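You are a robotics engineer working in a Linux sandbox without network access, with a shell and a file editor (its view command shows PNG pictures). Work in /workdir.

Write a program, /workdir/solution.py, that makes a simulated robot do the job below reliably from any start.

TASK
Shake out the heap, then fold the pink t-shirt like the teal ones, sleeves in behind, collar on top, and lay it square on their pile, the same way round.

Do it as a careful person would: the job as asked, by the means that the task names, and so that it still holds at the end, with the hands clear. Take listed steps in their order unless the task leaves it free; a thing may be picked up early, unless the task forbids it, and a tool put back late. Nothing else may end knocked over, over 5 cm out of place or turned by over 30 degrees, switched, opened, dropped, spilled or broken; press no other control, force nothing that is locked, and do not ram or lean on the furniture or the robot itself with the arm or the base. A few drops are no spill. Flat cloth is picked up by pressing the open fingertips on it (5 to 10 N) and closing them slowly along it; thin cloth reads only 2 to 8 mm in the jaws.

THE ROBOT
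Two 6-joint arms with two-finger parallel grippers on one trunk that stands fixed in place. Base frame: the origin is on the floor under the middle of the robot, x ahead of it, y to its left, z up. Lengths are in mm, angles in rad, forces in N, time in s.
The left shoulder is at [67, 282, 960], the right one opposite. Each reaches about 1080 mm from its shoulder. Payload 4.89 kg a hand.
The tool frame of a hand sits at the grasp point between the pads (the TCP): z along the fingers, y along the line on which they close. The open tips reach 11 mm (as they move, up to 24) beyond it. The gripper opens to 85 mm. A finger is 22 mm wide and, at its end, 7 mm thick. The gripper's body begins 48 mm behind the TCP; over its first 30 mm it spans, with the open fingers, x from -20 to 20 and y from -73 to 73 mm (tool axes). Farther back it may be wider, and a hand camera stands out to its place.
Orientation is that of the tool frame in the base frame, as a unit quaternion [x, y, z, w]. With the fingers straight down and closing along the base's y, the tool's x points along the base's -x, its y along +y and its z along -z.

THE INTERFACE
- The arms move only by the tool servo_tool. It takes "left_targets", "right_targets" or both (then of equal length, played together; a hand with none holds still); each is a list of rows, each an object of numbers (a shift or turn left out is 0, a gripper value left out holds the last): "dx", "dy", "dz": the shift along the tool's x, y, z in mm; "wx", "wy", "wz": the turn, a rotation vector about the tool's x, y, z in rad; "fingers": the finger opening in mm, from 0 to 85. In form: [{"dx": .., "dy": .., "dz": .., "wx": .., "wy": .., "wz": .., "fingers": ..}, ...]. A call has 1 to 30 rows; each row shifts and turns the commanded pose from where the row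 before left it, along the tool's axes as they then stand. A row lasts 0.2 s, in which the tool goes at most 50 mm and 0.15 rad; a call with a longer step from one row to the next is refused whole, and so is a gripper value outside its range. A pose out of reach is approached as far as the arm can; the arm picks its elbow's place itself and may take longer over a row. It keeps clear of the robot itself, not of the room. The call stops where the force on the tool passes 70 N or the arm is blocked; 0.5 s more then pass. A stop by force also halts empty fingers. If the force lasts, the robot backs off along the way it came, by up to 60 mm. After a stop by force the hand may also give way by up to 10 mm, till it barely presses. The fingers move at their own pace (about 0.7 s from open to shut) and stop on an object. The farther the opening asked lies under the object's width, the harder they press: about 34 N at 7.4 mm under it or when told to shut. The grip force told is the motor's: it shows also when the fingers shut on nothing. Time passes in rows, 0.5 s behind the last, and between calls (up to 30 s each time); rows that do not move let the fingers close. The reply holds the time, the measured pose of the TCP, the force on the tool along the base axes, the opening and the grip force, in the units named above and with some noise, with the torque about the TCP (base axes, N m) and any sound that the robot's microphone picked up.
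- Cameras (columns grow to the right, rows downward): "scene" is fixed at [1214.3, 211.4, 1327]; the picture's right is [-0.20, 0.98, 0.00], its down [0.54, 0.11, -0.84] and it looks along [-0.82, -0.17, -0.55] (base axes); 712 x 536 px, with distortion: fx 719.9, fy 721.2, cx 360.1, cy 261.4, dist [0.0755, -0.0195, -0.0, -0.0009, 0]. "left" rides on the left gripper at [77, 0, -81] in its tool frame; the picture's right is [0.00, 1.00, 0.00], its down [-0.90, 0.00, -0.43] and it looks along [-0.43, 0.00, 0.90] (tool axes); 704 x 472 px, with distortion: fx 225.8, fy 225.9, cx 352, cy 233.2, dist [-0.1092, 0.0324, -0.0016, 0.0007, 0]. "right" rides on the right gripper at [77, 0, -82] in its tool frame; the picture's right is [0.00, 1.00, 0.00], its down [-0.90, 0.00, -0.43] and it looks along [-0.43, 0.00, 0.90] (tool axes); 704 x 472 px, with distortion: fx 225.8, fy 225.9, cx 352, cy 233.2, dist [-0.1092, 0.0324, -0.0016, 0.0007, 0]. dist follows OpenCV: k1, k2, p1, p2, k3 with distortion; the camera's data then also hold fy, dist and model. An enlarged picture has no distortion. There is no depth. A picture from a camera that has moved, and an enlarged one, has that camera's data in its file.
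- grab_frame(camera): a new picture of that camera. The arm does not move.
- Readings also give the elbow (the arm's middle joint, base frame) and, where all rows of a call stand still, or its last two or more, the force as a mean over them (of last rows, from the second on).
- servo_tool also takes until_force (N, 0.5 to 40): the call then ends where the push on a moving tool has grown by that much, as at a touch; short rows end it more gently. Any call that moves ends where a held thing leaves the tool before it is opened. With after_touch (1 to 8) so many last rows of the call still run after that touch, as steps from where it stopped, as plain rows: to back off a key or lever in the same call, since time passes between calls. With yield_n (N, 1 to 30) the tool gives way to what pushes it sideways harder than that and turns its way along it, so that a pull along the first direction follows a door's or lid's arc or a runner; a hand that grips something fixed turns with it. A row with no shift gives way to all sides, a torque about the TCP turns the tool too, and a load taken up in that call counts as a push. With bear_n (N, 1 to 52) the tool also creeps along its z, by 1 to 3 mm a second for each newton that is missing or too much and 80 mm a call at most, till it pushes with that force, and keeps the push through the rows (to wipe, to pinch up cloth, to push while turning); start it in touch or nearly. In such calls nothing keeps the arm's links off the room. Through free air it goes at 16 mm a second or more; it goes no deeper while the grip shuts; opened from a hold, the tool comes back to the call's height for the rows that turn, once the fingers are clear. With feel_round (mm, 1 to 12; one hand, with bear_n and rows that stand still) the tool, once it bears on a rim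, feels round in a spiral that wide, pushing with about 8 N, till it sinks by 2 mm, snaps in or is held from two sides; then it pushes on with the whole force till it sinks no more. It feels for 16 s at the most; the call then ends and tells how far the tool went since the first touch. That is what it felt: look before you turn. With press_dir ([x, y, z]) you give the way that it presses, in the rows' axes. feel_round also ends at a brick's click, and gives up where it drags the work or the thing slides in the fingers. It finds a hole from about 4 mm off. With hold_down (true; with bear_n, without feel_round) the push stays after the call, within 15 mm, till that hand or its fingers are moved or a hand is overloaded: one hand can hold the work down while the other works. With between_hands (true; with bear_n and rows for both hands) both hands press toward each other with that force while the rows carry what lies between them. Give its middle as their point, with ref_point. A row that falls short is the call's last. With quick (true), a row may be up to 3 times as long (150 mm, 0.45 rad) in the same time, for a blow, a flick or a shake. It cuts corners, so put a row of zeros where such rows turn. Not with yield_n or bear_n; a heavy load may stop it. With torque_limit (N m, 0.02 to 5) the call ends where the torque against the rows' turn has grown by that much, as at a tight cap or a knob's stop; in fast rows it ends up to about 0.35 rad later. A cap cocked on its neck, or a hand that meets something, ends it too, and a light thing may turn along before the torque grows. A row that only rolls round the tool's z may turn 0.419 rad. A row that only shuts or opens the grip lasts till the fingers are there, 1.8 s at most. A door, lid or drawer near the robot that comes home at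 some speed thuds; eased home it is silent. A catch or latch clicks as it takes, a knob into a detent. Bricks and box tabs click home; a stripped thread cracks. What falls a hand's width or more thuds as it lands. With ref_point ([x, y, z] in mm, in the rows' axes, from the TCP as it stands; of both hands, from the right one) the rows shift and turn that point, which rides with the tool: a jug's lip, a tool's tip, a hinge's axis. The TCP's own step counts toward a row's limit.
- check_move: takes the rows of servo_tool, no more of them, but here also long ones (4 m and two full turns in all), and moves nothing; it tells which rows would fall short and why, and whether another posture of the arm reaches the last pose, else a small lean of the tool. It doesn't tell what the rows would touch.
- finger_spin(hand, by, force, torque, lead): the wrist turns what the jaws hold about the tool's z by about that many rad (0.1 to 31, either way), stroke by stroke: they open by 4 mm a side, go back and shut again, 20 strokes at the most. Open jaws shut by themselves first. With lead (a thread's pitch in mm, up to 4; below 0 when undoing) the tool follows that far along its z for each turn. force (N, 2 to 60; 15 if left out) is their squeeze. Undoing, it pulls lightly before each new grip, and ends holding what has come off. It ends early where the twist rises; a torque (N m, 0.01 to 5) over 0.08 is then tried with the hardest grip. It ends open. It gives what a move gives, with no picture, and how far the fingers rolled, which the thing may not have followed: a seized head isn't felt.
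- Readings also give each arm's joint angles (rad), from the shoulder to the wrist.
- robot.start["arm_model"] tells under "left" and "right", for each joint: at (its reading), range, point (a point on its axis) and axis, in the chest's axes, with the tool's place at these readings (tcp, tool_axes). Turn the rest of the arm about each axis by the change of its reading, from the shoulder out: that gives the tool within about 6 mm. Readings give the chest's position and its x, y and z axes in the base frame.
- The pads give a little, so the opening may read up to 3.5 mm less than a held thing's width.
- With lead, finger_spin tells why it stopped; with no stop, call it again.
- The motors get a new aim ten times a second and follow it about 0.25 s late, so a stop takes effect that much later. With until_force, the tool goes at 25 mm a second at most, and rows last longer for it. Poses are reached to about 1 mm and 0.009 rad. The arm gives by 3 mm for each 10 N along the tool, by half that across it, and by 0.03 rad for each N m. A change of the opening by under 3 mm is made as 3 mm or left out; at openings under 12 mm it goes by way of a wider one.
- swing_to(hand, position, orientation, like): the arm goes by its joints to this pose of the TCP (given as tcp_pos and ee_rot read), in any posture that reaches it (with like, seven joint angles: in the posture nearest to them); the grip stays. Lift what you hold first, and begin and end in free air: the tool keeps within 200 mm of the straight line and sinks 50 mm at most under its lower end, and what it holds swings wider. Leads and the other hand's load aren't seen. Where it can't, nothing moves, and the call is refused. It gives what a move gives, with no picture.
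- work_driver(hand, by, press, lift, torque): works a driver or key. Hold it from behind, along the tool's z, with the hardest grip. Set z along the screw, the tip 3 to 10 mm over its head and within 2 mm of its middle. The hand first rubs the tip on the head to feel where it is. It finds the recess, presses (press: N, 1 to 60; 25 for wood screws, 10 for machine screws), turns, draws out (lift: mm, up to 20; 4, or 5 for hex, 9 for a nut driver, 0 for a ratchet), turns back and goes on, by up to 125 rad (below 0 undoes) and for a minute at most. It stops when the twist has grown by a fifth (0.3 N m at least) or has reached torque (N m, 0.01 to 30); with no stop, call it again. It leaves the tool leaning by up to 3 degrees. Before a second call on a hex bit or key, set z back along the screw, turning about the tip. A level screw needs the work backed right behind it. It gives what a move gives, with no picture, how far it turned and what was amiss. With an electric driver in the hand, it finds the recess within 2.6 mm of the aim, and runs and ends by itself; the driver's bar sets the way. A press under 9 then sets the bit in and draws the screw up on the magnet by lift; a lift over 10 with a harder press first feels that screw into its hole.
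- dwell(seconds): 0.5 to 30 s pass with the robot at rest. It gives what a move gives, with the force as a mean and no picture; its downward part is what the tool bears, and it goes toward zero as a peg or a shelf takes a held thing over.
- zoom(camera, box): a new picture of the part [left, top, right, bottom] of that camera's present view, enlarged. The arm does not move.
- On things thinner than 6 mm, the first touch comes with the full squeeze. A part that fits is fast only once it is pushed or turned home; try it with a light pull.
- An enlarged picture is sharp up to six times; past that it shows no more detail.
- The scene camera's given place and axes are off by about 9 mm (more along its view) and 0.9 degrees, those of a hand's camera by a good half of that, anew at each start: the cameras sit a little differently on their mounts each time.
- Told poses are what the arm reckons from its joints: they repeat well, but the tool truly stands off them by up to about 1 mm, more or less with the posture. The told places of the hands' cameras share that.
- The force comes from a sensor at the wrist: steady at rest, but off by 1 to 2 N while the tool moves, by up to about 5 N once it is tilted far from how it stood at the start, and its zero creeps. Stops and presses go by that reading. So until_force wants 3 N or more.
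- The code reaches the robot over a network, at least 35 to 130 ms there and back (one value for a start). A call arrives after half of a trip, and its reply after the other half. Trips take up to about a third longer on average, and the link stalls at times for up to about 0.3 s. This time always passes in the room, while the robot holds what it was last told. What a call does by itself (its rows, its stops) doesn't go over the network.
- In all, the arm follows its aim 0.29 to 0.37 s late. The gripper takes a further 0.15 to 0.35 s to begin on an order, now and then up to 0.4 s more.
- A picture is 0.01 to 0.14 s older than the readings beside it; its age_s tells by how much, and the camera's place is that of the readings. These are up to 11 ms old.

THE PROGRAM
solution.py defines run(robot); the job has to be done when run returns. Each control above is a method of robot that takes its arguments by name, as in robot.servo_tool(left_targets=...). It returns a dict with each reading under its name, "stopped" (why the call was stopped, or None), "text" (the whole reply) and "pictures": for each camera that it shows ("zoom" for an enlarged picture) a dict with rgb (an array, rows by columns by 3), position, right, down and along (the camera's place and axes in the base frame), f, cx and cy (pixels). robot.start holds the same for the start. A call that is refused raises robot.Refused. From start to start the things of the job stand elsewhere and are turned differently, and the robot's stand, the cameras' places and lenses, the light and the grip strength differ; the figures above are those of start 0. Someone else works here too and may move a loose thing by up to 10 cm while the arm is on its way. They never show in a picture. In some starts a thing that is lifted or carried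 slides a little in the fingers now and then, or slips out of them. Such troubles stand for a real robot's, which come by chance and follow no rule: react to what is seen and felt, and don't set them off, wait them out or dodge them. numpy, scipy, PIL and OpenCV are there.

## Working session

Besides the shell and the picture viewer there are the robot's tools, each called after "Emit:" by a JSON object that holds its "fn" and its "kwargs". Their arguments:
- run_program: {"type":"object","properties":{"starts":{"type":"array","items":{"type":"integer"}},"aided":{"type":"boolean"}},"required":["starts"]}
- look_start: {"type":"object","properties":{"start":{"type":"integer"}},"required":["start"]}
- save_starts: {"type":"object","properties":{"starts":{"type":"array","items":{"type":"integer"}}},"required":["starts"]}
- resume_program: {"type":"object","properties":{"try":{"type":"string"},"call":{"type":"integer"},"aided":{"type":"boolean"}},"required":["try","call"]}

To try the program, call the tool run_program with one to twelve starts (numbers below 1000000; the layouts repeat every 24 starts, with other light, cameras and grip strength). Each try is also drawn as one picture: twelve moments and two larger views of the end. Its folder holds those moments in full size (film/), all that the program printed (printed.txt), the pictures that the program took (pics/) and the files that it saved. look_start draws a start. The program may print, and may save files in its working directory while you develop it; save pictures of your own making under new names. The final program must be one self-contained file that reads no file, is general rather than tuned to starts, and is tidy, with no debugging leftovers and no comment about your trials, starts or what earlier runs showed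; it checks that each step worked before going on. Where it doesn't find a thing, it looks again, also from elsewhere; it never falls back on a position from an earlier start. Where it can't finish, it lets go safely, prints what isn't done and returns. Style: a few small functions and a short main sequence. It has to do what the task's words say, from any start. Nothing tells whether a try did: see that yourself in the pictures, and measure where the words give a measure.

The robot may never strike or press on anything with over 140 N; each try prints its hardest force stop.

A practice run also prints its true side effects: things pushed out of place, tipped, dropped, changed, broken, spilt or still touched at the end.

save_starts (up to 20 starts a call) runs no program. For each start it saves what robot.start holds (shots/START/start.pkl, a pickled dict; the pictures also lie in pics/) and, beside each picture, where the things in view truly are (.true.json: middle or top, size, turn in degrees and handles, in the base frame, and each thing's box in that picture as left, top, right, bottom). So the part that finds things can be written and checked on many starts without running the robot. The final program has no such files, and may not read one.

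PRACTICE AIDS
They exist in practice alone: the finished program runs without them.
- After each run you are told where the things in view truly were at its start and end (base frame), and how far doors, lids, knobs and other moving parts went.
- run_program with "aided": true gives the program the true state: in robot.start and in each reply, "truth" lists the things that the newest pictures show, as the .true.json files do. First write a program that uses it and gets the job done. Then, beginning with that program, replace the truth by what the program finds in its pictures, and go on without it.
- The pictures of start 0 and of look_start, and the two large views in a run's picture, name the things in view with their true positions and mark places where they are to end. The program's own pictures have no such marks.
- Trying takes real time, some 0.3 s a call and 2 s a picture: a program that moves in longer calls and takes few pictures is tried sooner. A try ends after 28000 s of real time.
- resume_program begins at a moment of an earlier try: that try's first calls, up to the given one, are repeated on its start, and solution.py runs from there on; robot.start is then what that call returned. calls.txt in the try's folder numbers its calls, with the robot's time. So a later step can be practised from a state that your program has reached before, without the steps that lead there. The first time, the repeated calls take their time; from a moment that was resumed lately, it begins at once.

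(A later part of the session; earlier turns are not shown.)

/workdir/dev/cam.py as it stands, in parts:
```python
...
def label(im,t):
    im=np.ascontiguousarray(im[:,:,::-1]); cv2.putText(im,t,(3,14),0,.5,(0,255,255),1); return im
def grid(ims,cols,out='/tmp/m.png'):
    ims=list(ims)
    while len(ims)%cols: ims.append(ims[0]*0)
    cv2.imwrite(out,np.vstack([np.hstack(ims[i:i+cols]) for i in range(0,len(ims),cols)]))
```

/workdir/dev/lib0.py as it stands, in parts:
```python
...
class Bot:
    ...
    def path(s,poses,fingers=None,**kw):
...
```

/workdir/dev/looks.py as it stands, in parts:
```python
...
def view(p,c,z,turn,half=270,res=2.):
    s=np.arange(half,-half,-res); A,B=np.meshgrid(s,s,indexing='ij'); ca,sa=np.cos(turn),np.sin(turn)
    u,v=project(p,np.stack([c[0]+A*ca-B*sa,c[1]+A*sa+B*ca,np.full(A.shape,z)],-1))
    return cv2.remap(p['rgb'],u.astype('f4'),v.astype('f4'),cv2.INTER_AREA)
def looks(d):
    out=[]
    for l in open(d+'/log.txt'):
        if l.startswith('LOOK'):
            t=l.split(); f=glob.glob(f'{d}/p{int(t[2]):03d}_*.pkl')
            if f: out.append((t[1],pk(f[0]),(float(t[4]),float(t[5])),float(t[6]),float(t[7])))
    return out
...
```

Emit:
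{"fn": "run_program", "kwargs": {"starts": [1105,1107,1108,1109,1111,1112,1115,1117,1118,1122,1123,1126]}}

```text
start 1105: the program ran to its end; ended at 194 s after 123 calls; force stops 0; side effects: none; picture: runs/019_start1105/film.png
truly, at the start (base frame, mm): pink t-shirt middle [800.0, 71.0, 773.0], its own corners (two of the hem, then the upper outer ends) [[765.0, 161.0, 746.0], [758.0, 72.0, 742.0], [739.0, -16.0, 742.0], [888.0, 122.0, 741.0]], the middle of its top edge [846.0, -13.0, 755.0], 23% lying open; folded teal t-shirt middle [803.0, 461.0, 779.0], turned 178.0 degrees; folded teal t-shirt middle [797.0, 455.0, 759.0], turned 176.0 degrees; laundry board middle [799.0, 455.0, 744.0], turned 177.0 degrees
truly, at the end (base frame, mm): pink t-shirt middle [799.0, 473.0, 803.0], its own corners (two of the hem, then the upper outer ends) [[820.0, 370.0, 800.0], [775.0, 370.0, 806.0], [754.0, 463.0, 798.0], [851.0, 537.0, 799.0]], the middle of its top edge [804.0, 394.0, 795.0], 26% lying open; folded teal t-shirt middle [803.0, 461.0, 779.0], turned 178.0 degrees; folded teal t-shirt middle [797.0, 455.0, 759.0], turned 176.0 degrees; laundry board middle [799.0, 455.0, 744.0], turned 177.0 degrees

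start 1107: the program ran to its end; ended at 231 s after 142 calls; force stops 0; side effects: none; picture: runs/019_start1107/film.png
truly, at the start (base frame, mm): pink t-shirt middle [614.0, 495.0, 773.0], its own corners (two of the hem, then the upper outer ends) [[521.0, 521.0, 746.0], [588.0, 462.0, 742.0], [648.0, 394.0, 742.0], [626.0, 596.0, 741.0]], the middle of its top edge [709.0, 482.0, 755.0], 23% lying open; folded teal t-shirt middle [300.0, 770.0, 779.0], turned -132.0 degrees; folded teal t-shirt middle [301.0, 762.0, 759.0], turned -135.0 degrees; laundry board middle [302.0, 763.0, 744.0], turned -133.0 degrees
truly, at the end (base frame, mm): pink t-shirt middle [289.0, 781.0, 802.0], its own corners (two of the hem, then the upper outer ends) [[371.0, 734.0, 805.0], [345.0, 712.0, 799.0], [288.0, 786.0, 795.0], [270.0, 851.0, 804.0]], the middle of its top edge [358.0, 735.0, 808.0], 29% lying open; folded teal t-shirt middle [289.0, 783.0, 779.0], turned -132.0 degrees; folded teal t-shirt middle [301.0, 763.0, 759.0], turned -135.0 degrees; laundry board middle [302.0, 763.0, 744.0], turned -133.0 degrees

start 1108: the program ran to its end; ended at 193 s after 122 calls; force stops 0; side effects: none; picture: runs/019_start1108/film.png
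truly, at the start (base frame, mm): pink t-shirt middle [619.0, -5.0, 773.0], its own corners (two of the hem, then the upper outer ends) [[562.0, 71.0, 746.0], [579.0, -16.0, 742.0], [586.0, -106.0, 742.0], [690.0, 68.0, 741.0]], the middle of its top edge [687.0, -73.0, 755.0], 22% lying open; folded teal t-shirt middle [647.0, 456.0, 779.0], turned -176.0 degrees; folded teal t-shirt middle [642.0, 450.0, 759.0], turned -179.0 degrees; laundry board middle [643.0, 449.0, 744.0], turned -178.0 degrees
truly, at the end (base frame, mm): pink t-shirt middle [641.0, 477.0, 803.0], its own corners (two of the hem, then the upper outer ends) [[693.0, 372.0, 808.0], [624.0, 361.0, 807.0], [582.0, 530.0, 801.0], [697.0, 538.0, 805.0]], the middle of its top edge [658.0, 400.0, 795.0], 30% lying open; folded teal t-shirt middle [647.0, 456.0, 779.0], turned -176.0 degrees; folded teal t-shirt middle [642.0, 450.0, 759.0], turned -179.0 degrees; laundry board middle [643.0, 449.0, 744.0], turned -178.0 degrees

start 1109: the program ran to its end; ended at 205 s after 135 calls; force stops 0; side effects: none; picture: runs/019_start1109/film.png
truly, at the start (base frame, mm): pink t-shirt middle [744.0, 71.0, 773.0], its own corners (two of the hem, then the upper outer ends) [[741.0, 167.0, 746.0], [704.0, 86.0, 742.0], [657.0, 9.0, 742.0], [843.0, 89.0, 741.0]], the middle of its top edge [759.0, -24.0, 755.0], 23% lying open; folded teal t-shirt middle [701.0, 478.0, 779.0], turned -177.0 degrees; folded teal t-shirt middle [696.0, 471.0, 759.0], turned -180.0 degrees; laundry board middle [697.0, 471.0, 744.0], turned -179.0 degrees
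truly, at the end (base frame, mm): pink t-shirt middle [688.0, 492.0, 802.0], its own corners (two of the hem, then the upper outer ends) [[720.0, 406.0, 799.0], [667.0, 400.0, 800.0], [639.0, 480.0, 798.0], [728.0, 494.0, 802.0]], the middle of its top edge [692.0, 401.0, 797.0], 27% lying open; folded teal t-shirt middle [702.0, 491.0, 779.0], turned -178.0 degrees; folded teal t-shirt middle [696.0, 472.0, 759.0], turned -180.0 degrees; laundry board middle [697.0, 471.0, 744.0], turned -179.0 degrees

start 1111: the program ran to its end; ended at 196 s after 118 calls; force stops 0; side effects: none; picture: runs/019_start1111/film.png
truly, at the start (base frame, mm): pink t-shirt middle [410.0, 272.0, 773.0], its own corners (two of the hem, then the upper outer ends) [[400.0, 367.0, 746.0], [369.0, 284.0, 742.0], [328.0, 203.0, 742.0], [508.0, 297.0, 741.0]], the middle of its top edge [432.0, 178.0, 755.0], 23% lying open; folded teal t-shirt middle [388.0, 658.0, 779.0], turned 176.0 degrees; folded teal t-shirt middle [382.0, 653.0, 759.0], turned 173.0 degrees; laundry board middle [383.0, 652.0, 744.0], turned 175.0 degrees
truly, at the end (base frame, mm): pink t-shirt middle [388.0, 672.0, 802.0], its own corners (two of the hem, then the upper outer ends) [[402.0, 574.0, 799.0], [353.0, 575.0, 803.0], [409.0, 678.0, 798.0], [462.0, 680.0, 804.0]], the middle of its top edge [368.0, 592.0, 795.0], 27% lying open; folded teal t-shirt middle [390.0, 670.0, 779.0], turned 176.0 degrees; folded teal t-shirt middle [383.0, 653.0, 759.0], turned 173.0 degrees; laundry board middle [383.0, 652.0, 744.0], turned 175.0 degrees

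start 1112: the program ran to its end; ended at 210 s after 129 calls; force stops 0; side effects: none; picture: runs/019_start1112/film.png
truly, at the start (base frame, mm): pink t-shirt middle [669.0, 421.0, 773.0], its own corners (two of the hem, then the upper outer ends) [[604.0, 491.0, 746.0], [629.0, 406.0, 742.0], [645.0, 317.0, 742.0], [732.0, 500.0, 741.0]], the middle of its top edge [743.0, 360.0, 755.0], 23% lying open; folded teal t-shirt middle [328.0, 661.0, 779.0], turned -123.0 degrees; folded teal t-shirt middle [330.0, 653.0, 759.0], turned -126.0 degrees; laundry board middle [331.0, 654.0, 744.0], turned -124.0 degrees
truly, at the end (base frame, mm): pink t-shirt middle [305.0, 666.0, 802.0], its own corners (two of the hem, then the upper outer ends) [[393.0, 643.0, 798.0], [381.0, 571.0, 801.0], [229.0, 636.0, 800.0], [316.0, 715.0, 795.0]], the middle of its top edge [365.0, 613.0, 795.0], 31% lying open; folded teal t-shirt middle [328.0, 661.0, 779.0], turned -123.0 degrees; folded teal t-shirt middle [330.0, 654.0, 759.0], turned -126.0 degrees; laundry board middle [331.0, 654.0, 744.0], turned -124.0 degrees

start 1115: the program ran to its end; ended at 208 s after 131 calls; force stops 0; side effects: none; picture: runs/019_start1115/film.png
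truly, at the start (base frame, mm): pink t-shirt middle [454.0, 320.0, 773.0], its own corners (two of the hem, then the upper outer ends) [[426.0, 412.0, 746.0], [412.0, 324.0, 742.0], [387.0, 237.0, 742.0], [545.0, 364.0, 741.0]], the middle of its top edge [493.0, 232.0, 755.0], 23% lying open; folded teal t-shirt middle [450.0, 705.0, 779.0], turned -177.0 degrees; folded teal t-shirt middle [445.0, 699.0, 759.0], turned 180.0 degrees; laundry board middle [446.0, 698.0, 744.0], turned -179.0 degrees
truly, at the end (base frame, mm): pink t-shirt middle [443.0, 720.0, 803.0], its own corners (two of the hem, then the upper outer ends) [[473.0, 637.0, 798.0], [433.0, 615.0, 806.0], [368.0, 737.0, 802.0], [475.0, 761.0, 798.0]], the middle of its top edge [449.0, 633.0, 796.0], 28% lying open; folded teal t-shirt middle [450.0, 705.0, 779.0], turned -177.0 degrees; folded teal t-shirt middle [445.0, 699.0, 759.0], turned 180.0 degrees; laundry board middle [446.0, 698.0, 744.0], turned -179.0 degrees

start 1117: the program ran to its end; ended at 201 s after 127 calls; force stops 0; side effects: none; picture: runs/019_start1117/film.png
truly, at the start (base frame, mm): pink t-shirt middle [754.0, 69.0, 773.0], its own corners (two of the hem, then the upper outer ends) [[765.0, 164.0, 746.0], [717.0, 90.0, 742.0], [659.0, 20.0, 742.0], [855.0, 72.0, 741.0]], the middle of its top edge [755.0, -27.0, 755.0], 23% lying open; folded teal t-shirt middle [697.0, 472.0, 779.0], turned 172.0 degrees; folded teal t-shirt middle [690.0, 467.0, 759.0], turned 170.0 degrees; laundry board middle [692.0, 466.0, 744.0], turned 171.0 degrees
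truly, at the end (base frame, mm): pink t-shirt middle [690.0, 485.0, 802.0], its own corners (two of the hem, then the upper outer ends) [[691.0, 387.0, 805.0], [648.0, 395.0, 806.0], [675.0, 505.0, 795.0], [763.0, 499.0, 805.0]], the middle of its top edge [662.0, 401.0, 802.0], 27% lying open; folded teal t-shirt middle [697.0, 472.0, 779.0], turned 172.0 degrees; folded teal t-shirt middle [691.0, 467.0, 759.0], turned 170.0 degrees; laundry board middle [692.0, 466.0, 744.0], turned 171.0 degrees

start 1118: the program ran to its end; ended at 198 s after 121 calls; force stops 0; side effects: none; picture: runs/019_start1118/film.png
truly, at the start (base frame, mm): pink t-shirt middle [663.0, 39.0, 773.0], its own corners (two of the hem, then the upper outer ends) [[622.0, 126.0, 746.0], [621.0, 37.0, 742.0], [609.0, -52.0, 742.0], [747.0, 95.0, 741.0]], the middle of its top edge [715.0, -42.0, 755.0], 23% lying open; folded teal t-shirt middle [684.0, 434.0, 779.0], turned -179.0 degrees; folded teal t-shirt middle [679.0, 428.0, 759.0], turned 178.0 degrees; laundry board middle [680.0, 428.0, 744.0], turned 180.0 degrees
truly, at the end (base frame, mm): pink t-shirt middle [689.0, 445.0, 801.0], its own corners (two of the hem, then the upper outer ends) [[711.0, 351.0, 808.0], [674.0, 354.0, 804.0], [703.0, 423.0, 797.0], [767.0, 477.0, 798.0]], the middle of its top edge [698.0, 359.0, 804.0], 26% lying open; folded teal t-shirt middle [685.0, 446.0, 779.0], turned -179.0 degrees; folded teal t-shirt middle [679.0, 428.0, 759.0], turned 178.0 degrees; laundry board middle [680.0, 428.0, 744.0], turned 180.0 degrees

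start 1122: the program ran to its end; ended at 214 s after 132 calls; force stops 0; side effects: none; picture: runs/019_start1122/film.png
truly, at the start (base frame, mm): pink t-shirt middle [843.0, 124.0, 773.0], its own corners (two of the hem, then the upper outer ends) [[809.0, 214.0, 746.0], [801.0, 125.0, 742.0], [782.0, 37.0, 742.0], [931.0, 174.0, 741.0]], the middle of its top edge [888.0, 40.0, 755.0], 22% lying open
truly, at the end (base frame, mm): pink t-shirt middle [811.0, 590.0, 801.0], its own corners (two of the hem, then the upper outer ends) [[857.0, 494.0, 805.0], [682.0, 518.0, 758.0], [753.0, 605.0, 805.0], [842.0, 643.0, 795.0]], the middle of its top edge [826.0, 500.0, 804.0], 31% lying open; folded teal t-shirt middle [810.0, 593.0, 779.0], turned 176.0 degrees; folded teal t-shirt middle [803.0, 565.0, 759.0], turned 174.0 degrees; laundry board middle [804.0, 565.0, 744.0], turned 176.0 degrees
Not done: the shirt does not lie square on the pile

start 1123: the program ran to its end; ended at 451 s after 250 calls; force stops 0; side effects: none; picture: runs/019_start1123/film.png
truly, at the start (base frame, mm): pink t-shirt middle [587.0, 67.0, 773.0], its own corners (two of the hem, then the upper outer ends) [[561.0, 159.0, 746.0], [545.0, 71.0, 742.0], [518.0, -14.0, 742.0], [679.0, 109.0, 741.0]], the middle of its top edge [624.0, -21.0, 755.0], 23% lying open; folded teal t-shirt middle [607.0, 459.0, 779.0], turned 174.0 degrees; folded teal t-shirt middle [601.0, 454.0, 759.0], turned 171.0 degrees; laundry board middle [602.0, 453.0, 744.0], turned 172.0 degrees
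truly, at the end (base frame, mm): pink t-shirt middle [636.0, 108.0, 745.0], its own corners (two of the hem, then the upper outer ends) [[881.0, 200.0, 747.0], [686.0, 18.0, 741.0], [417.0, 155.0, 718.0], [734.0, -62.0, 742.0]], the middle of its top edge [513.0, 32.0, 742.0], 58% lying open; folded teal t-shirt middle [607.0, 459.0, 779.0], turned 174.0 degrees; folded teal t-shirt middle [601.0, 454.0, 759.0], turned 171.0 degrees; laundry board middle [602.0, 453.0, 744.0], turned 172.0 degrees
Not done: the shirt is not shaken out flat

start 1126: the program ran to its end; ended at 209 s after 133 calls; force stops 0; side effects: none; picture: runs/019_start1126/film.png
truly, at the start (base frame, mm): pink t-shirt middle [607.0, 192.0, 773.0], its own corners (two of the hem, then the upper outer ends) [[600.0, 287.0, 746.0], [567.0, 204.0, 742.0], [525.0, 125.0, 742.0], [706.0, 216.0, 741.0]], the middle of its top edge [628.0, 98.0, 755.0], 23% lying open; folded teal t-shirt middle [658.0, 634.0, 779.0], turned 171.0 degrees; folded teal t-shirt middle [651.0, 629.0, 759.0], turned 169.0 degrees; laundry board middle [653.0, 628.0, 744.0], turned 170.0 degrees
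truly, at the end (base frame, mm): pink t-shirt middle [642.0, 622.0, 807.0], its own corners (two of the hem, then the upper outer ends) [[624.0, 572.0, 799.0], [591.0, 558.0, 804.0], [622.0, 627.0, 796.0], [697.0, 599.0, 817.0]], the middle of its top edge [606.0, 539.0, 787.0], 26% lying open; folded teal t-shirt middle [658.0, 634.0, 779.0], turned 171.0 degrees; folded teal t-shirt middle [651.0, 629.0, 759.0], turned 169.0 degrees; laundry board middle [653.0, 628.0, 744.0], turned 170.0 degrees
```

```bash
cd /workdir; python3 dev/looks.py 019 -t half,placed,smooth -r 1.0 -H 135 -c 6; python3 dev/score.py 019 | cut -c1-170; grep -vE "^[0-9]+ |glance|RIM|undist" runs/019_start1123/log.txt | cut -c1-170 | head -60
```

```text
1105 L1  | half 189x173 fill 0.94 out  4 print 119 | placed 197x161 fill 0.97 out  2 print 105 turn  4.8 edges collar   3 fold  -1 far  -5 near  -4 
1107 L3  | half 194x209 fill 0.85 out 14 print 127 | placed 199x200 fill 0.87 out  6 print 114 turn  2.8 edges collar  -4 fold   5 far   7 near  13 op=(50, 85) down=3
1108 L4  | half 197x187 fill 0.92 out  4 print 126 | placed 206x173 fill 0.95 out  4 print  99 turn  2.0 edges collar   2 fold   8 far  -9 near   1 
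1109 L5  | half 192x181 fill 0.91 out  9 print 124 | placed 190x172 fill 0.92 out  5 print 120 turn -1.2 edges collar -11 fold   4 far  -9 near   1 op=(50, 85) down=3
1111 L7  | half 189x180 fill 0.91 out 12 print 118 | placed 193x180 fill 0.89 out 15 print 112 turn -0.8 edges collar  -7 fold   1 far   1 near  -0 at=(5,) op=(36, 85) do
1112 L8  | half 202x196 fill 0.86 out 14 print 126 | placed 209x188 fill 0.90 out  7 print 114 turn -0.7 edges collar   0 fold   9 far   3 near   6 
1115 L11 | half 195x177 fill 0.92 out  7 print 118 | placed 193x178 fill 0.92 out  2 print 106 turn  4.8 edges collar  -0 fold   6 far   3 near  -4 op=(50, 85) down=3
1117 L13 | half 185x180 fill 0.96 out  3 print 124 | placed 193x168 fill 0.95 out  3 print 115 turn -7.3 edges collar  -4 fold   9 far -12 near  12 at=(5,) op=(36, 85) do
1118 L14 | half 181x171 fill 0.89 out  8 print 114 | placed 185x174 fill 0.91 out 12 print 115 turn  2.2 edges collar -10 fold  -2 far  -3 near  -4 
1122 L18 | half 198x205 fill 0.90 out  6 print 118 | placed 188x226 fill 0.85 out 17 print 114 turn  0.4 edges collar -15 fold   5 far  11 near  34 op=(50, 85) down=3
1123 L19 at=(5,) op=(36, 85) down=4
1126 L22 | half 186x172 fill 0.89 out  8 print 123 | placed 193x167 fill 0.90 out  5 print 120 turn -3.3 edges collar  -4 fold  -2 far -15 near   8 at=(5,) op=(36, 85) do
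variant at=(5,) op=(36, 85) down=4
search (760, array([591.31603774,  75.08490566]), array([610.82989691, 461.52835052]))
shift left [0.3 2.5]
felt 788.7
felt 739.7
LOOK pile 17 at 605 461 772 0.000 area 30388 print 554 left
PILE [603.8 458.9] 83.1 [193. 178.]
shift right [0.8 4.1]
LOOK start 24 at 598 70 737 -0.121 area 26561 print 6 right
LANE [687 -95] 93 rel 10
LOOK start 27 at 597 70 739 0.054 area 27186 print 0 right
STEP shake_out
FIRST [ 666 -102] rel 10
MOVE cost 1.2 [('r', [528, 6], [440, 155], 'lean0.0', 'twist0.00'), ('l', [669, 108], [863, 178], 'lean0.0', 'twist0.00')]
span 426
LOOK laid 42 at 635 74 739 0.054 area 80712 print 545 left
measure [644 -53] 93.6 L 259 W 290 all 437 open 
STEP spread
MOVE cost 1.3 [('r', [521, -40], [546, -80], 'lean0.0', 'twist0.00'), ('l', [767, -20], [826, -65], 'lean0.0', 'twist0.00')]
span 274
LOOK flat 56 at 639 68 739 0.054 area 109296 print 0 left
measure [ 647 -107] 89.1 L 367 W 286 all 396 open flat
STEP spread
MOVE cost 1.3 [('r', [527, -43], [546, -80], 'lean0.0', 'twist0.00'), ('l', [771, -43], [826, -65], 'lean0.0', 'twist0.00')]
span 269
LOOK flat 70 at 671 65 739 0.054 area 100696 print 0 left
measure [694 -97] 96.1 L 336 W 291 all 388 open 
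STEP spread
MOVE cost 1.5 [('r', [560, -41], [546, -80], 'lean0.2', 'twist0.00'), ('l', [827, -44], [826, -65], 'lean0.2', 'twist0.00')]
span 284
LOOK flat 84 at 654 49 739 0.054 area 96871 print 0 left
measure [ 682 -108] 98.6 L 321 W 291 all 388 open 
STEP spread
MOVE cost 1.5 [('r', [555, -41], [546, -80], 'lean0.2', 'twist-0.00'), ('l', [817, -45], [826, -65], 'lean0.2', 'twist-0.00')]
span 274
LOOK flat 98 at 659 35 739 0.054 area 84415 print 0 left
measure [696 -97] 107.1 L 291 W 272 all 362 open 
STEP spread
MOVE cost 1.5 [('r', [552, -41], [546, -80], 'lean0.2', 'twist0.00'), ('l', [817, -45], [826, -65], 'lean0.2', 'twist0.00')]
span 278
LOOK flat 112 at 649 20 739 0.054 area 80365 print 0 left
measure [ 707 -110] 110.1 L 286 W 237 all 365  
STEP shake_out
FIRST [ 666 -102] rel 10
MOVE cost 0.9 [('l', [497, 52], [440, 155], 'lean0.0', 'twist0.00'), ('r', [805, -83], [863, 178], 'lean0.0', 'twist0.00')]
span 390
LOOK laid 127 at 630 101 739 0.054 area 53721 print 0 left
measure [575  53] 63.1 L 255 W 285 all 384 open 
STEP spread
MOVE cost 1.8 [('r', [472, 204], [546, -80], 'lean0.4', 'twist0.00'), ('l', [701, 13], [826, -65], 'lean0.0', 'twist0.00')]
span 310
TROUBLE in open_out : the shirt is not shaken out flat
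TROUBLE in fold : the shirt is not shaken out flat
LOOK flat 142 at 684 104 739 0.054 area 108821 print 0 left
STEP shake_out
FIRST [ 666 -102] rel 10
MOVE cost 1.2 [('r', [540, -51], [440, 155], 'lean0.0', 'twist0.00'), ('l', [860, 181], [863, 178], 'lean0.0', 'twist0.00')]
DISTURBED
TROUBLE in pinch : the shirt was moved
TROUBLE in shake_out : the shirt was moved
```

View /tmp/m.png

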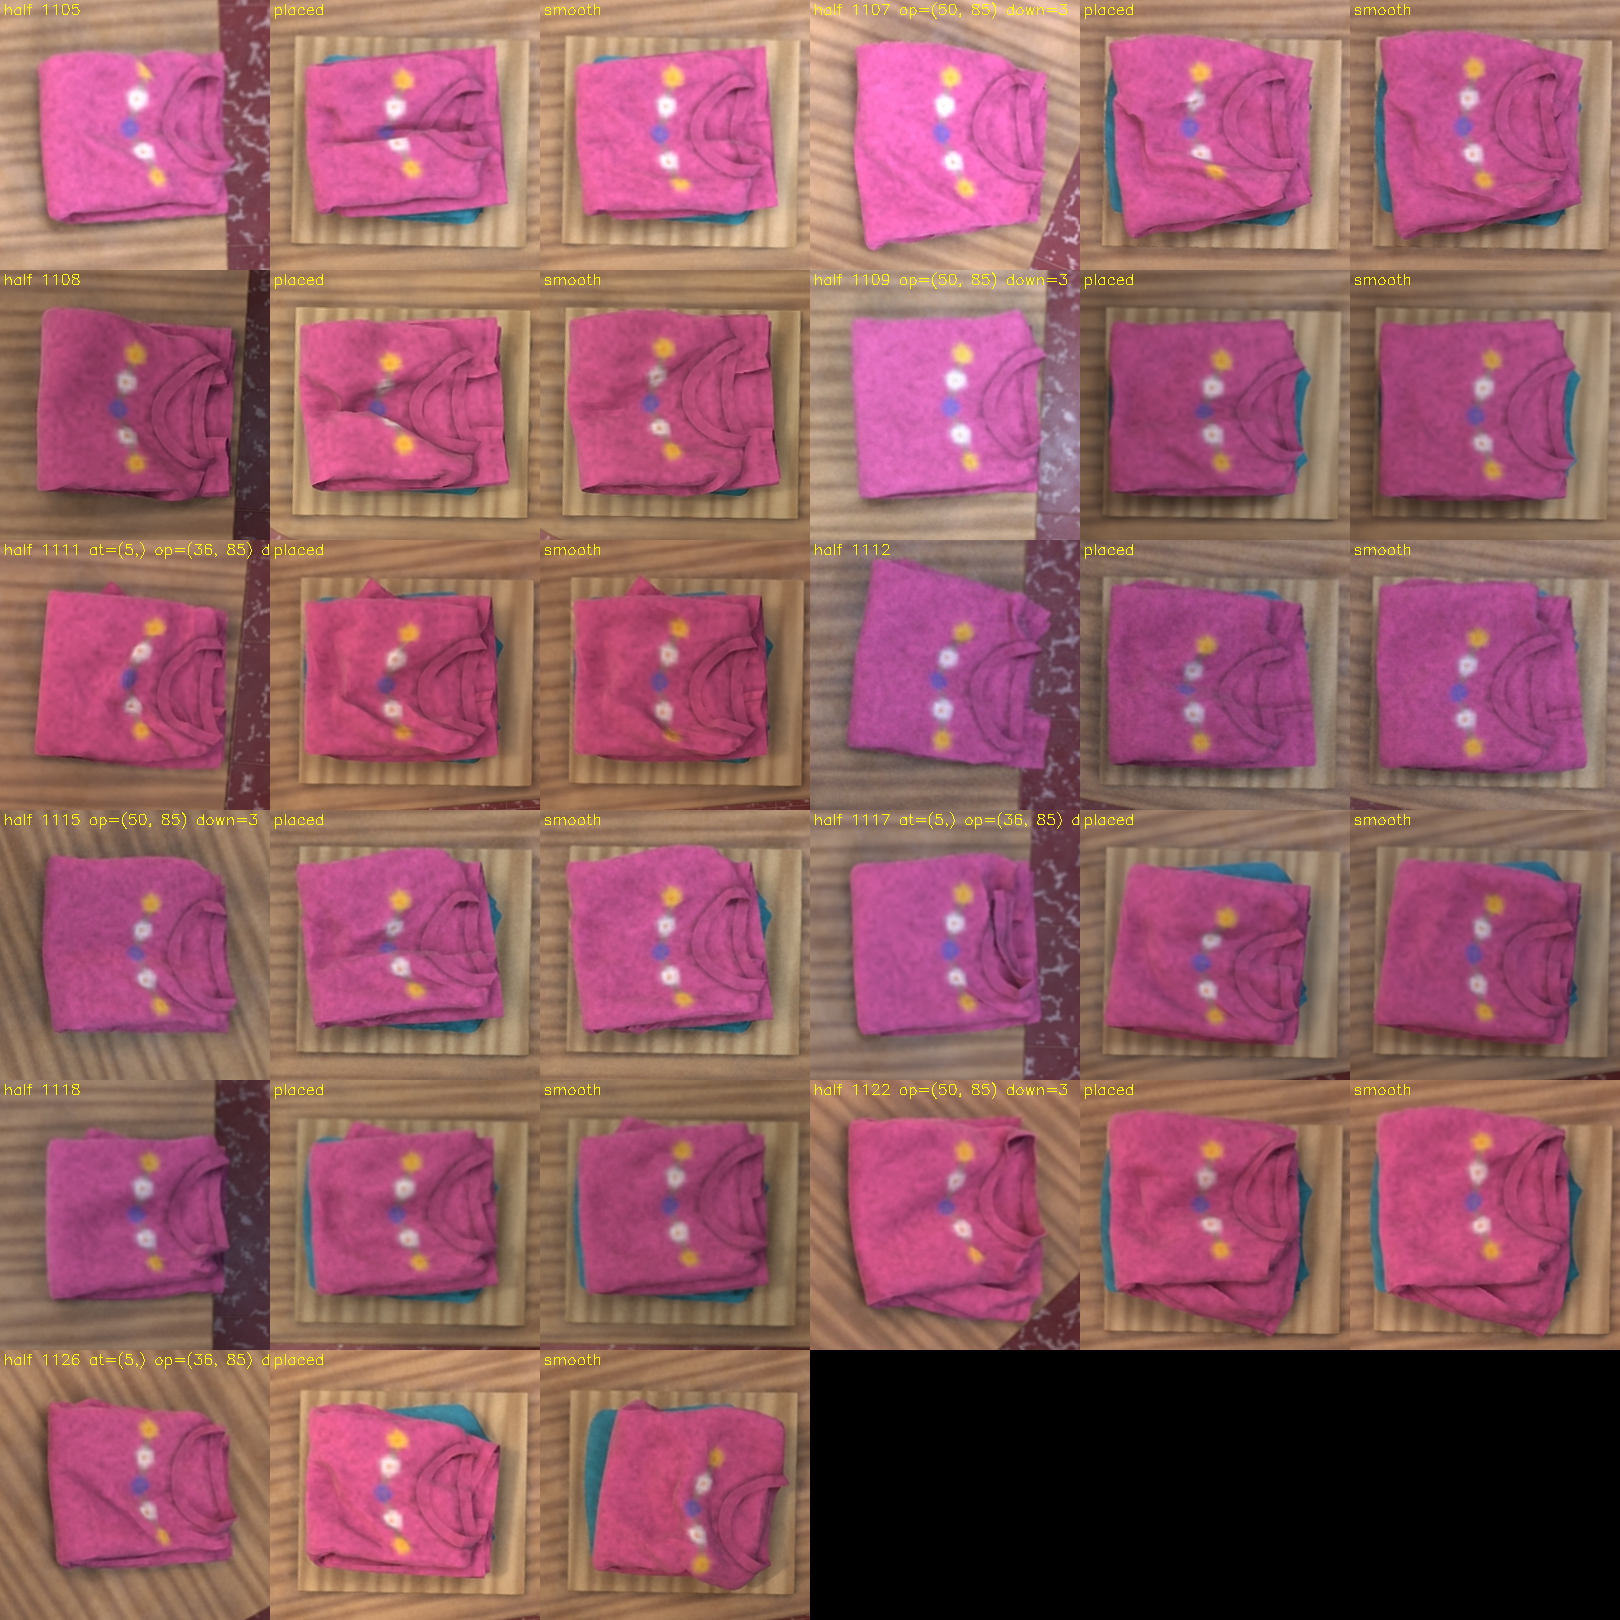

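```bash
cd /workdir; for k in 1126 1117 1105 1109; do echo $k; sed -n '/LOOK placed/,$p' runs/019_start$k/log.txt | sed -E 's/ r:.*//' | cut -c1-130; done; python3 dev/looks.py 019 10 -r 2.0 -H 330 -c 6
```

```text
1126
LOOK placed 126 at 652 633 795 -0.154 area 29310 print 475 left
127 t 200.3 dt3 rows 3 l:[655.5, 638.9, 894.5] F[-0.1, -0.1, 0.1] w36.4 g0.0
128 t 204.2 dt26 rows 9 l:[656.4, 639.9, 823.7] F[-0.1, -0.1, 2.6] w36.4 g0.4 stopped in row 9 (left hand): the force on the tool 
129 t 205.1 dt12 rows 1 l:[656.6, 639.7, 822.5] F[-0.5, -0.5, 5.1] w36.4 g0.7 
130 t 206.5 dt15 rows 1 l:[656.6, 639.6, 816.3] F[-0.1, 0.0, 0.5] w86.8 g0.1 
131 t 207.6 dt9 rows 2 l:[653.2, 638.9, 893.0] F[-0.1, 0.0, -0.5] w86.4 g0.1 
132 t 209.2 dt11 rows 3 l:[656.9, 634.2, 1177.8] F[-0.3, -0.9, 0.5] w70.0 g0.2
133 zoom {'camera': 'left', 'box': [150, 0, 550, 290]}
LOOK smooth 133 at 652 633 795 -0.154 area 28759 print 216 left
END
1117
LOOK placed 120 at 694 471 795 -0.136 area 31149 print 445 left
121 t 192.3 dt2 rows 4 l:[695.4, 477.0, 894.4] F[0.1, 0.1, -0.9] w36.0 g0.1
122 t 196.2 dt23 rows 10 l:[696.2, 476.6, 822.3] F[0.0, -0.3, 2.4] w36.0 g0.6 stopped in row 10 (left hand): the force on the tool
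123 t 197.1 dt12 rows 1 l:[696.2, 476.5, 821.0] F[-0.4, -0.3, 5.4] w36.0 g0.9 
124 t 198.5 dt20 rows 1 l:[695.7, 476.5, 814.9] F[-0.6, -0.1, 0.5] w85.2 g0.1 
125 t 199.6 dt10 rows 2 l:[694.8, 476.9, 892.6] F[0.3, -0.5, -0.6] w85.2 g0.0 
126 t 201.2 dt3 rows 4 l:[698.5, 472.1, 1177.5] F[0.4, -0.5, -0.5] w70.4 g0.0
127 zoom {'camera': 'left', 'box': [150, 0, 550, 290]}
LOOK smooth 127 at 694 471 795 -0.136 area 32391 print 457 left
END
1105
LOOK placed 111 at 799 460 796 -0.039 area 30802 print 437 left
112 t 174.3 dt2 rows 4 l:[802.4, 489.8, 893.0] F[0.4, -0.2, 0.2] w30.0 g0.1
113 t 178.1 dt30 rows 9 l:[802.7, 489.8, 824.3] F[0.1, 0.0, 2.5] w30.0 g0.0 stopped in row 8 (left hand): the force on the tool ch
114 t 179.0 dt14 rows 1 l:[803.0, 490.2, 822.7] F[-0.1, -0.5, 5.9] w30.0 g0.2 
115 t 181.4 dt32 rows 1 l:[802.5, 489.7, 823.9] F[-0.4, -0.3, -0.5] w75.6 g0.1 
116 t 182.5 dt10 rows 2 l:[800.3, 490.3, 891.8] F[0.0, -0.1, -0.9] w75.6 g0.0 
117 t 184.2 dt2 rows 1 l:[798.3, 440.2, 892.5] F[-0.1, -0.4, -0.2] w29.5 g0.0
118 t 188.0 dt21 rows 9 l:[799.1, 440.5, 823.2] F[0.2, -0.9, 1.8] w30.0 g0.3 stopped in row 8 (left hand): the force on the tool c
119 t 188.9 dt12 rows 1 l:[799.2, 440.3, 822.2] F[0.0, -0.7, 4.2] w30.0 g0.6 
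120 t 191.2 dt24 rows 1 l:[798.9, 440.3, 823.3] F[0.3, -0.5, -0.2] w75.1 g0.0 
121 t 192.3 dt7 rows 2 l:[798.8, 440.1, 892.9] F[0.3, -0.6, -0.4] w75.1 g0.0 
122 t 193.9 dt2 rows 4 l:[803.5, 459.8, 1177.1] F[0.0, -0.1, -0.4] w70.1 g0.1
123 zoom {'camera': 'left', 'box': [150, 0, 550, 290]}
LOOK smooth 123 at 799 460 796 -0.039 area 31351 print 470 left
END
1109
LOOK placed 123 at 698 476 796 0.041 area 32280 print 485 left
124 t 186.6 dt3 rows 4 l:[696.7, 504.9, 896.5] F[-0.1, -0.2, -0.7] w49.9 g0.1
125 t 190.7 dt17 rows 9 l:[697.2, 505.6, 820.7] F[-1.0, -0.8, 2.0] w50.5 g0.3 stopped in row 9 (left hand): the force on the tool 
126 t 191.6 dt8 rows 1 l:[697.0, 505.7, 819.9] F[-0.8, -1.2, 4.5] w50.5 g0.6 
127 t 193.2 dt11 rows 1 l:[697.2, 505.9, 814.9] F[-0.3, -0.1, 0.4] w85.2 g0.1 
128 t 194.3 dt6 rows 2 l:[696.4, 506.4, 892.8] F[-0.8, -0.7, -0.2] w85.2 g0.0 
129 t 196.0 dt2 rows 1 l:[697.8, 456.7, 892.7] F[-0.4, -0.2, 0.0] w50.5 g0.0
130 t 200.0 dt11 rows 9 l:[698.9, 457.1, 820.0] F[-0.6, -0.5, 2.1] w50.5 g0.2 stopped in row 9 (left hand): the force on the tool 
131 t 200.9 dt5 rows 1 l:[698.9, 456.9, 819.0] F[-1.1, -0.3, 6.2] w50.8 g1.0 
132 t 202.5 dt10 rows 1 l:[698.3, 455.9, 813.9] F[0.3, -0.1, 0.3] w85.2 g0.0 
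133 t 203.6 dt5 rows 2 l:[698.5, 456.2, 892.6] F[-0.4, -0.6, -1.0] w85.2 g0.1 
134 t 205.2 dt2 rows 4 l:[701.7, 477.4, 1176.3] F[-0.3, 0.2, -0.7] w70.4 g0.1
135 zoom {'camera': 'left', 'box': [150, 0, 550, 290]}
LOOK smooth 135 at 698 476 796 0.041 area 33025 print 467 left
END
```

View /tmp/m.png

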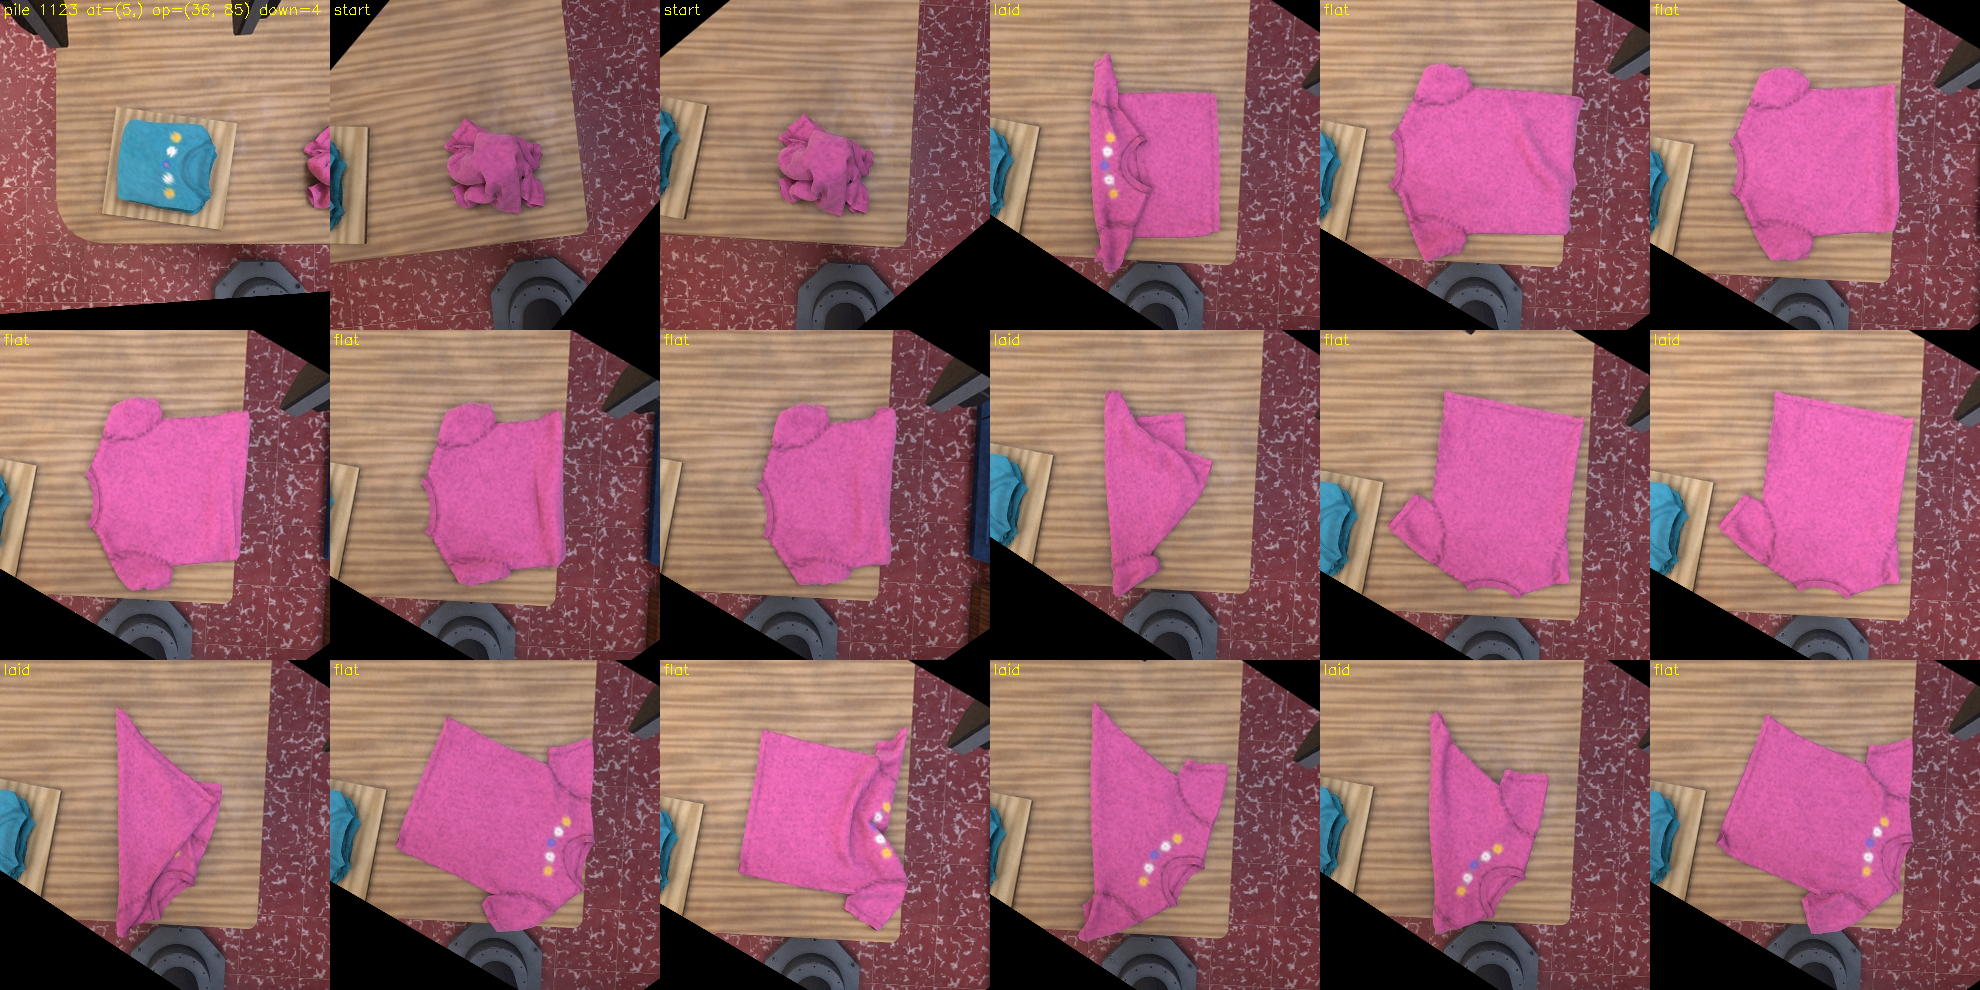

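View /workdir/runs/019_start1126/film.png

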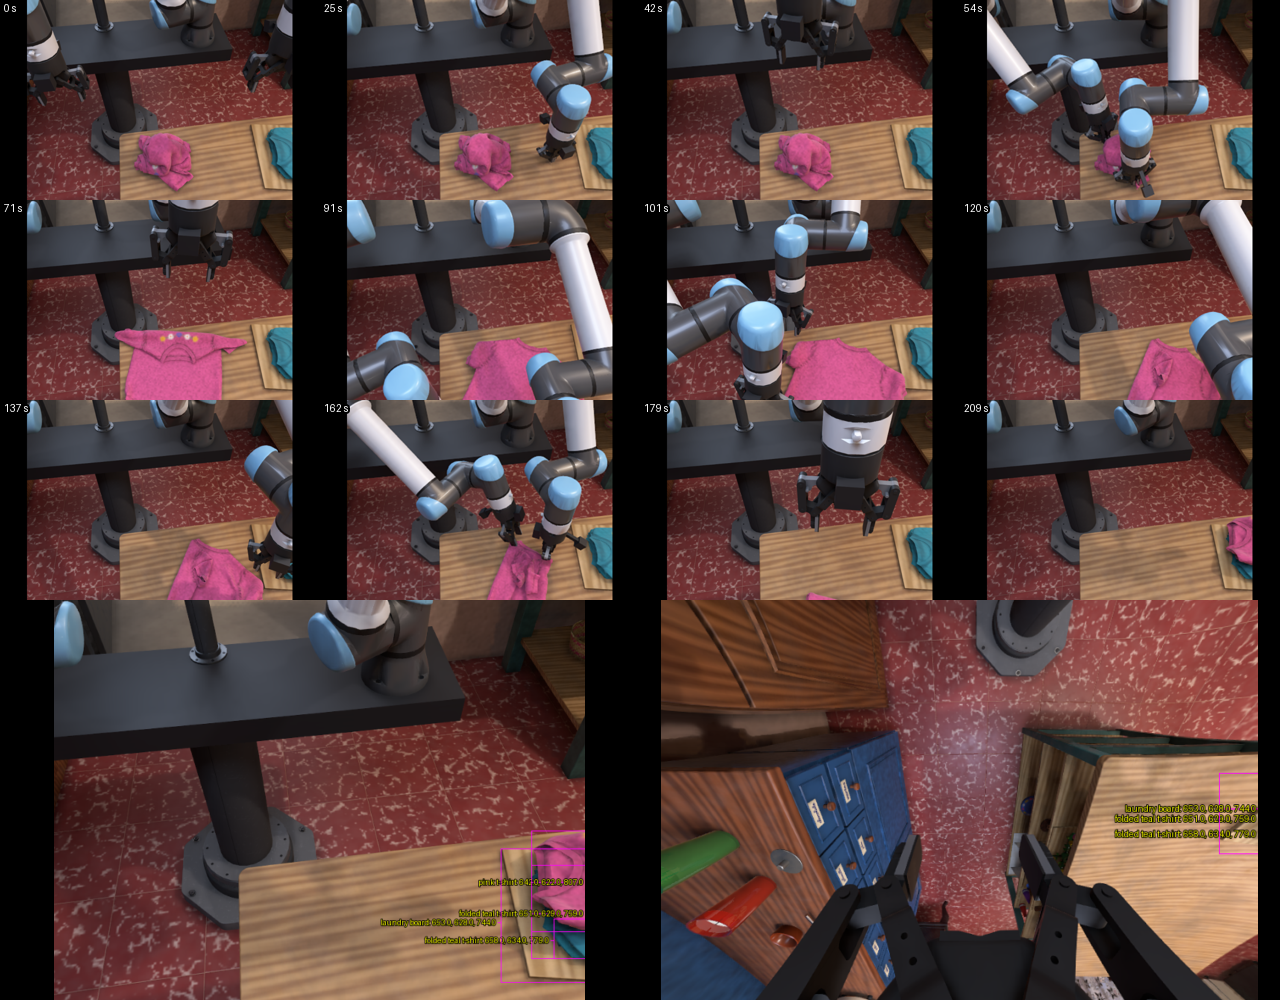

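```bash
cd /workdir; sed -n 2,3p runs/019_start1126/log.txt | cut -c1-150;  sed -n '/^4[4-9] /,/^57 /p' runs/019_start1123/log.txt | cut -c1-175; echo; grep -n -m1 -A16 "STEP spread" runs/016_start995/log.txt | cut -c1-175;  grep -A22 -m1 "STEP spread" runs/016_start995/log.txt | tail -6 | cut -c1-175; python3 - <<'E'
import sys; sys.path.insert(0,'dev')
from looks import *
ims=[]
for d,tag,i in(('019_start1123','flat',0),('016_start995','flat',0),('019_start1126','placed',0),('019_start1126','smooth',0)):
    t,p,c,z,turn=[x for x in looks('runs/'+d) if x[0]==tag][i]; H=260 if tag=='flat' else 130
    ims.append(label(view(p,c,z+2,turn,H,H/300),d+tag))
grid(ims,2)
E
```

```text
1 t 2.2 dt2 rows 3 l:[502.1, 331.6, 1210.1] F[-0.3, 0.1, 0.3] w85.2 g0.0 r:[503.2, -329.7, 1210.3] F[-0.7, -0.5, 0.5] w85.2 g0.0 
2 grab_frame {'camera': 'left'}
44 t 70.9 dt4 rows 3 l:[768.9, -42.5, 896.2] F[0.3, 0.3, -0.4] w43.9 g0.0 r:[522.4, -62.1, 895.6] F[0.2, 0.5, 0.1] w43.9 g0.1 
45 grab_frame {'camera': 'scene'}
glance pink 42723 changed 0
undisturbed
46 t 73.5 dt9 rows 4 l:[769.4, -40.5, 781.6] F[0.4, 0.2, 0.0] w43.9 g0.1 r:[522.4, -62.4, 782.1] F[1.0, 0.1, 0.5] w43.9 g0.1 
47 t 74.7 dt8 rows 2 l:[770.0, -42.8, 764.2] F[-1.4, 0.3, 6.5] w44.5 g0.6 r:[523.1, -61.3, 763.0] F[-1.3, 0.5, 8.3] w44.5 g1.3 
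48 t 76.0 dt13 rows 3 l:[768.1, -21.4, 766.6] F[0.5, -1.0, 7.3] w2.0 g37.9 r:[521.8, -40.0, 765.7] F[0.4, -1.7, 7.6] w1.7 g37.7 
49 t 76.9 dt9 rows 1 l:[768.3, -21.3, 766.6] F[-0.4, -1.4, 7.1] w2.0 g38.1 r:[521.8, -40.1, 765.7] F[0.5, -1.6, 7.8] w1.7 g38.0 
50 t 80.6 dt39 rows 14 l:[787.3, 311.2, 1204.3] F[0.8, -0.1, -0.4] w2.0 g37.4 r:[538.0, 288.9, 1202.1] F[-0.8, 0.0, 0.3] w1.7 g37.6 
51 t 82.2 dt14 rows 4 l:[800.0, 311.2, 1204.3] F[-1.0, 0.3, -0.1] w2.0 g37.2 r:[526.1, 288.5, 1201.9] F[0.9, 0.0, 0.4] w1.7 g38.5 stopped in row 3 (right hand): the force on t
span 274
52 t 86.9 dt41 rows 19 l:[815.4, -63.8, 776.8] F[-0.6, 0.6, -0.3] w2.0 g37.6 r:[548.3, -83.1, 774.6] F[0.9, 0.3, 1.7] w1.7 g38.1 
53 t 88.2 dt9 rows 1 l:[816.2, -63.6, 776.8] F[0.6, 0.6, -0.4] w25.8 g0.0 r:[547.3, -82.8, 774.6] F[0.1, 0.1, 0.4] w25.5 g0.1 
54 t 90.2 dt13 rows 2 l:[817.7, -62.4, 893.1] F[1.2, 0.6, 0.4] w25.8 g0.1 r:[547.7, -83.5, 892.8] F[-0.1, 0.5, 0.3] w25.5 g0.1 
55 t 92.6 dt7 rows 4 l:[681.4, 100.4, 1178.9] F[0.3, 0.2, -0.1] w70.0 g0.1 r:[469.9, -292.7, 1081.1] F[0.1, 0.1, 0.7] w70.0 g0.1 
56 zoom {'camera': 'left', 'box': [150, 0, 550, 290]}
LOOK flat 56 at 639 68 739 0.054 area 109296 print 0 left
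57 grab_frame {'camera': 'scene'}

68:STEP spread
69-MOVE cost 0.3 [('r', [689, 184], [741, 172], 'lean0.2', 'twist0.00'), ('l', [760, 423], [825, 439], 'lean0.0', 'twist0.00')]
70-46 t 75.0 dt3 rows 5 l:[781.6, 417.9, 897.3] F[-1.2, -1.4, -1.3] w44.4 g0.1 r:[710.9, 173.8, 897.1] F[0.0, 0.2, -0.8] w43.9 g0.0 
71-47 grab_frame {'camera': 'scene'}
72-glance pink 5553 changed 0
73-undisturbed
74-48 t 76.7 dt3 rows 4 l:[782.3, 418.1, 784.1] F[-0.7, -1.0, 0.0] w44.4 g0.0 r:[711.3, 174.3, 784.4] F[-0.2, -0.2, -0.5] w43.9 g0.1 
75-49 t 78.8 dt13 rows 2 l:[781.7, 417.4, 764.6] F[-0.2, -0.6, -0.8] w44.4 g0.1 r:[709.7, 174.1, 765.0] F[0.8, -0.1, 2.6] w43.9 g0.9 
76-50 t 79.7 dt7 rows 1 l:[782.1, 417.3, 763.7] F[-0.3, -1.2, 3.1] w44.9 g0.5 r:[709.7, 174.0, 764.8] F[0.8, -0.1, 4.7] w43.9 g1.0 
77-51 t 81.7 dt19 rows 3 l:[760.6, 423.7, 766.0] F[1.2, -2.0, 5.4] w3.1 g23.8 r:[688.1, 180.0, 767.1] F[2.2, -0.9, 4.8] w1.7 g23.7 
78-52 t 82.6 dt9 rows 1 l:[760.6, 423.7, 766.0] F[1.0, -1.8, 5.1] w3.1 g23.5 r:[688.1, 180.0, 767.1] F[1.8, -1.0, 4.6] w1.7 g24.2 
79-53 t 86.3 dt32 rows 14 l:[459.0, 538.4, 1207.1] F[-1.1, -1.6, -1.4] w3.1 g23.6 r:[383.7, 296.3, 1206.0] F[0.6, -0.4, -0.9] w1.7 g24.2 
80-54 t 88.0 dt12 rows 4 l:[464.3, 555.3, 1207.0] F[-0.7, -3.8, -1.3] w3.1 g23.7 r:[378.2, 279.8, 1206.0] F[0.7, 2.2, -0.9] w1.7 g23.7 stopped in row 4 (right hand): the force
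81-span 284
82-55 t 92.3 dt36 rows 18 l:[824.3, 438.6, 779.1] F[-0.2, -2.2, -1.6] w3.1 g24.0 r:[741.2, 168.6, 780.3] F[1.0, 1.7, -0.4] w1.7 g24.1 
83-56 t 93.8 dt11 rows 1 l:[824.9, 439.5, 778.6] F[-0.9, -0.4, -0.9] w26.4 g0.1 r:[741.6, 168.5, 779.8] F[0.5, 0.2, -0.6] w25.7 g0.1 
84-57 t 94.9 dt9 rows 2 l:[824.3, 438.9, 896.3] F[-0.7, -0.6, -0.9] w26.4 g0.0 r:[741.5, 168.0, 897.8] F[0.6, -1.5, -1.3] w25.7 g0.1 
58 t 97.7 dt14 rows 5 l:[621.2, 358.9, 1182.1] F[-0.4, -0.2, -0.4] w70.8 g0.1 r:[472.7, -293.3, 1087.9] F[-0.4, 0.0, -0.1] w70.3 g0.1 
59 zoom {'camera': 'left', 'box': [150, 0, 550, 290]}
LOOK flat 59 at 664 332 743 1.267 area 110013 print 0 left
60 grab_frame {'camera': 'scene'}
glance pink 36405 changed 1089
measure [829 239] 159.1 L 392 W 291 all 361 open flat
```

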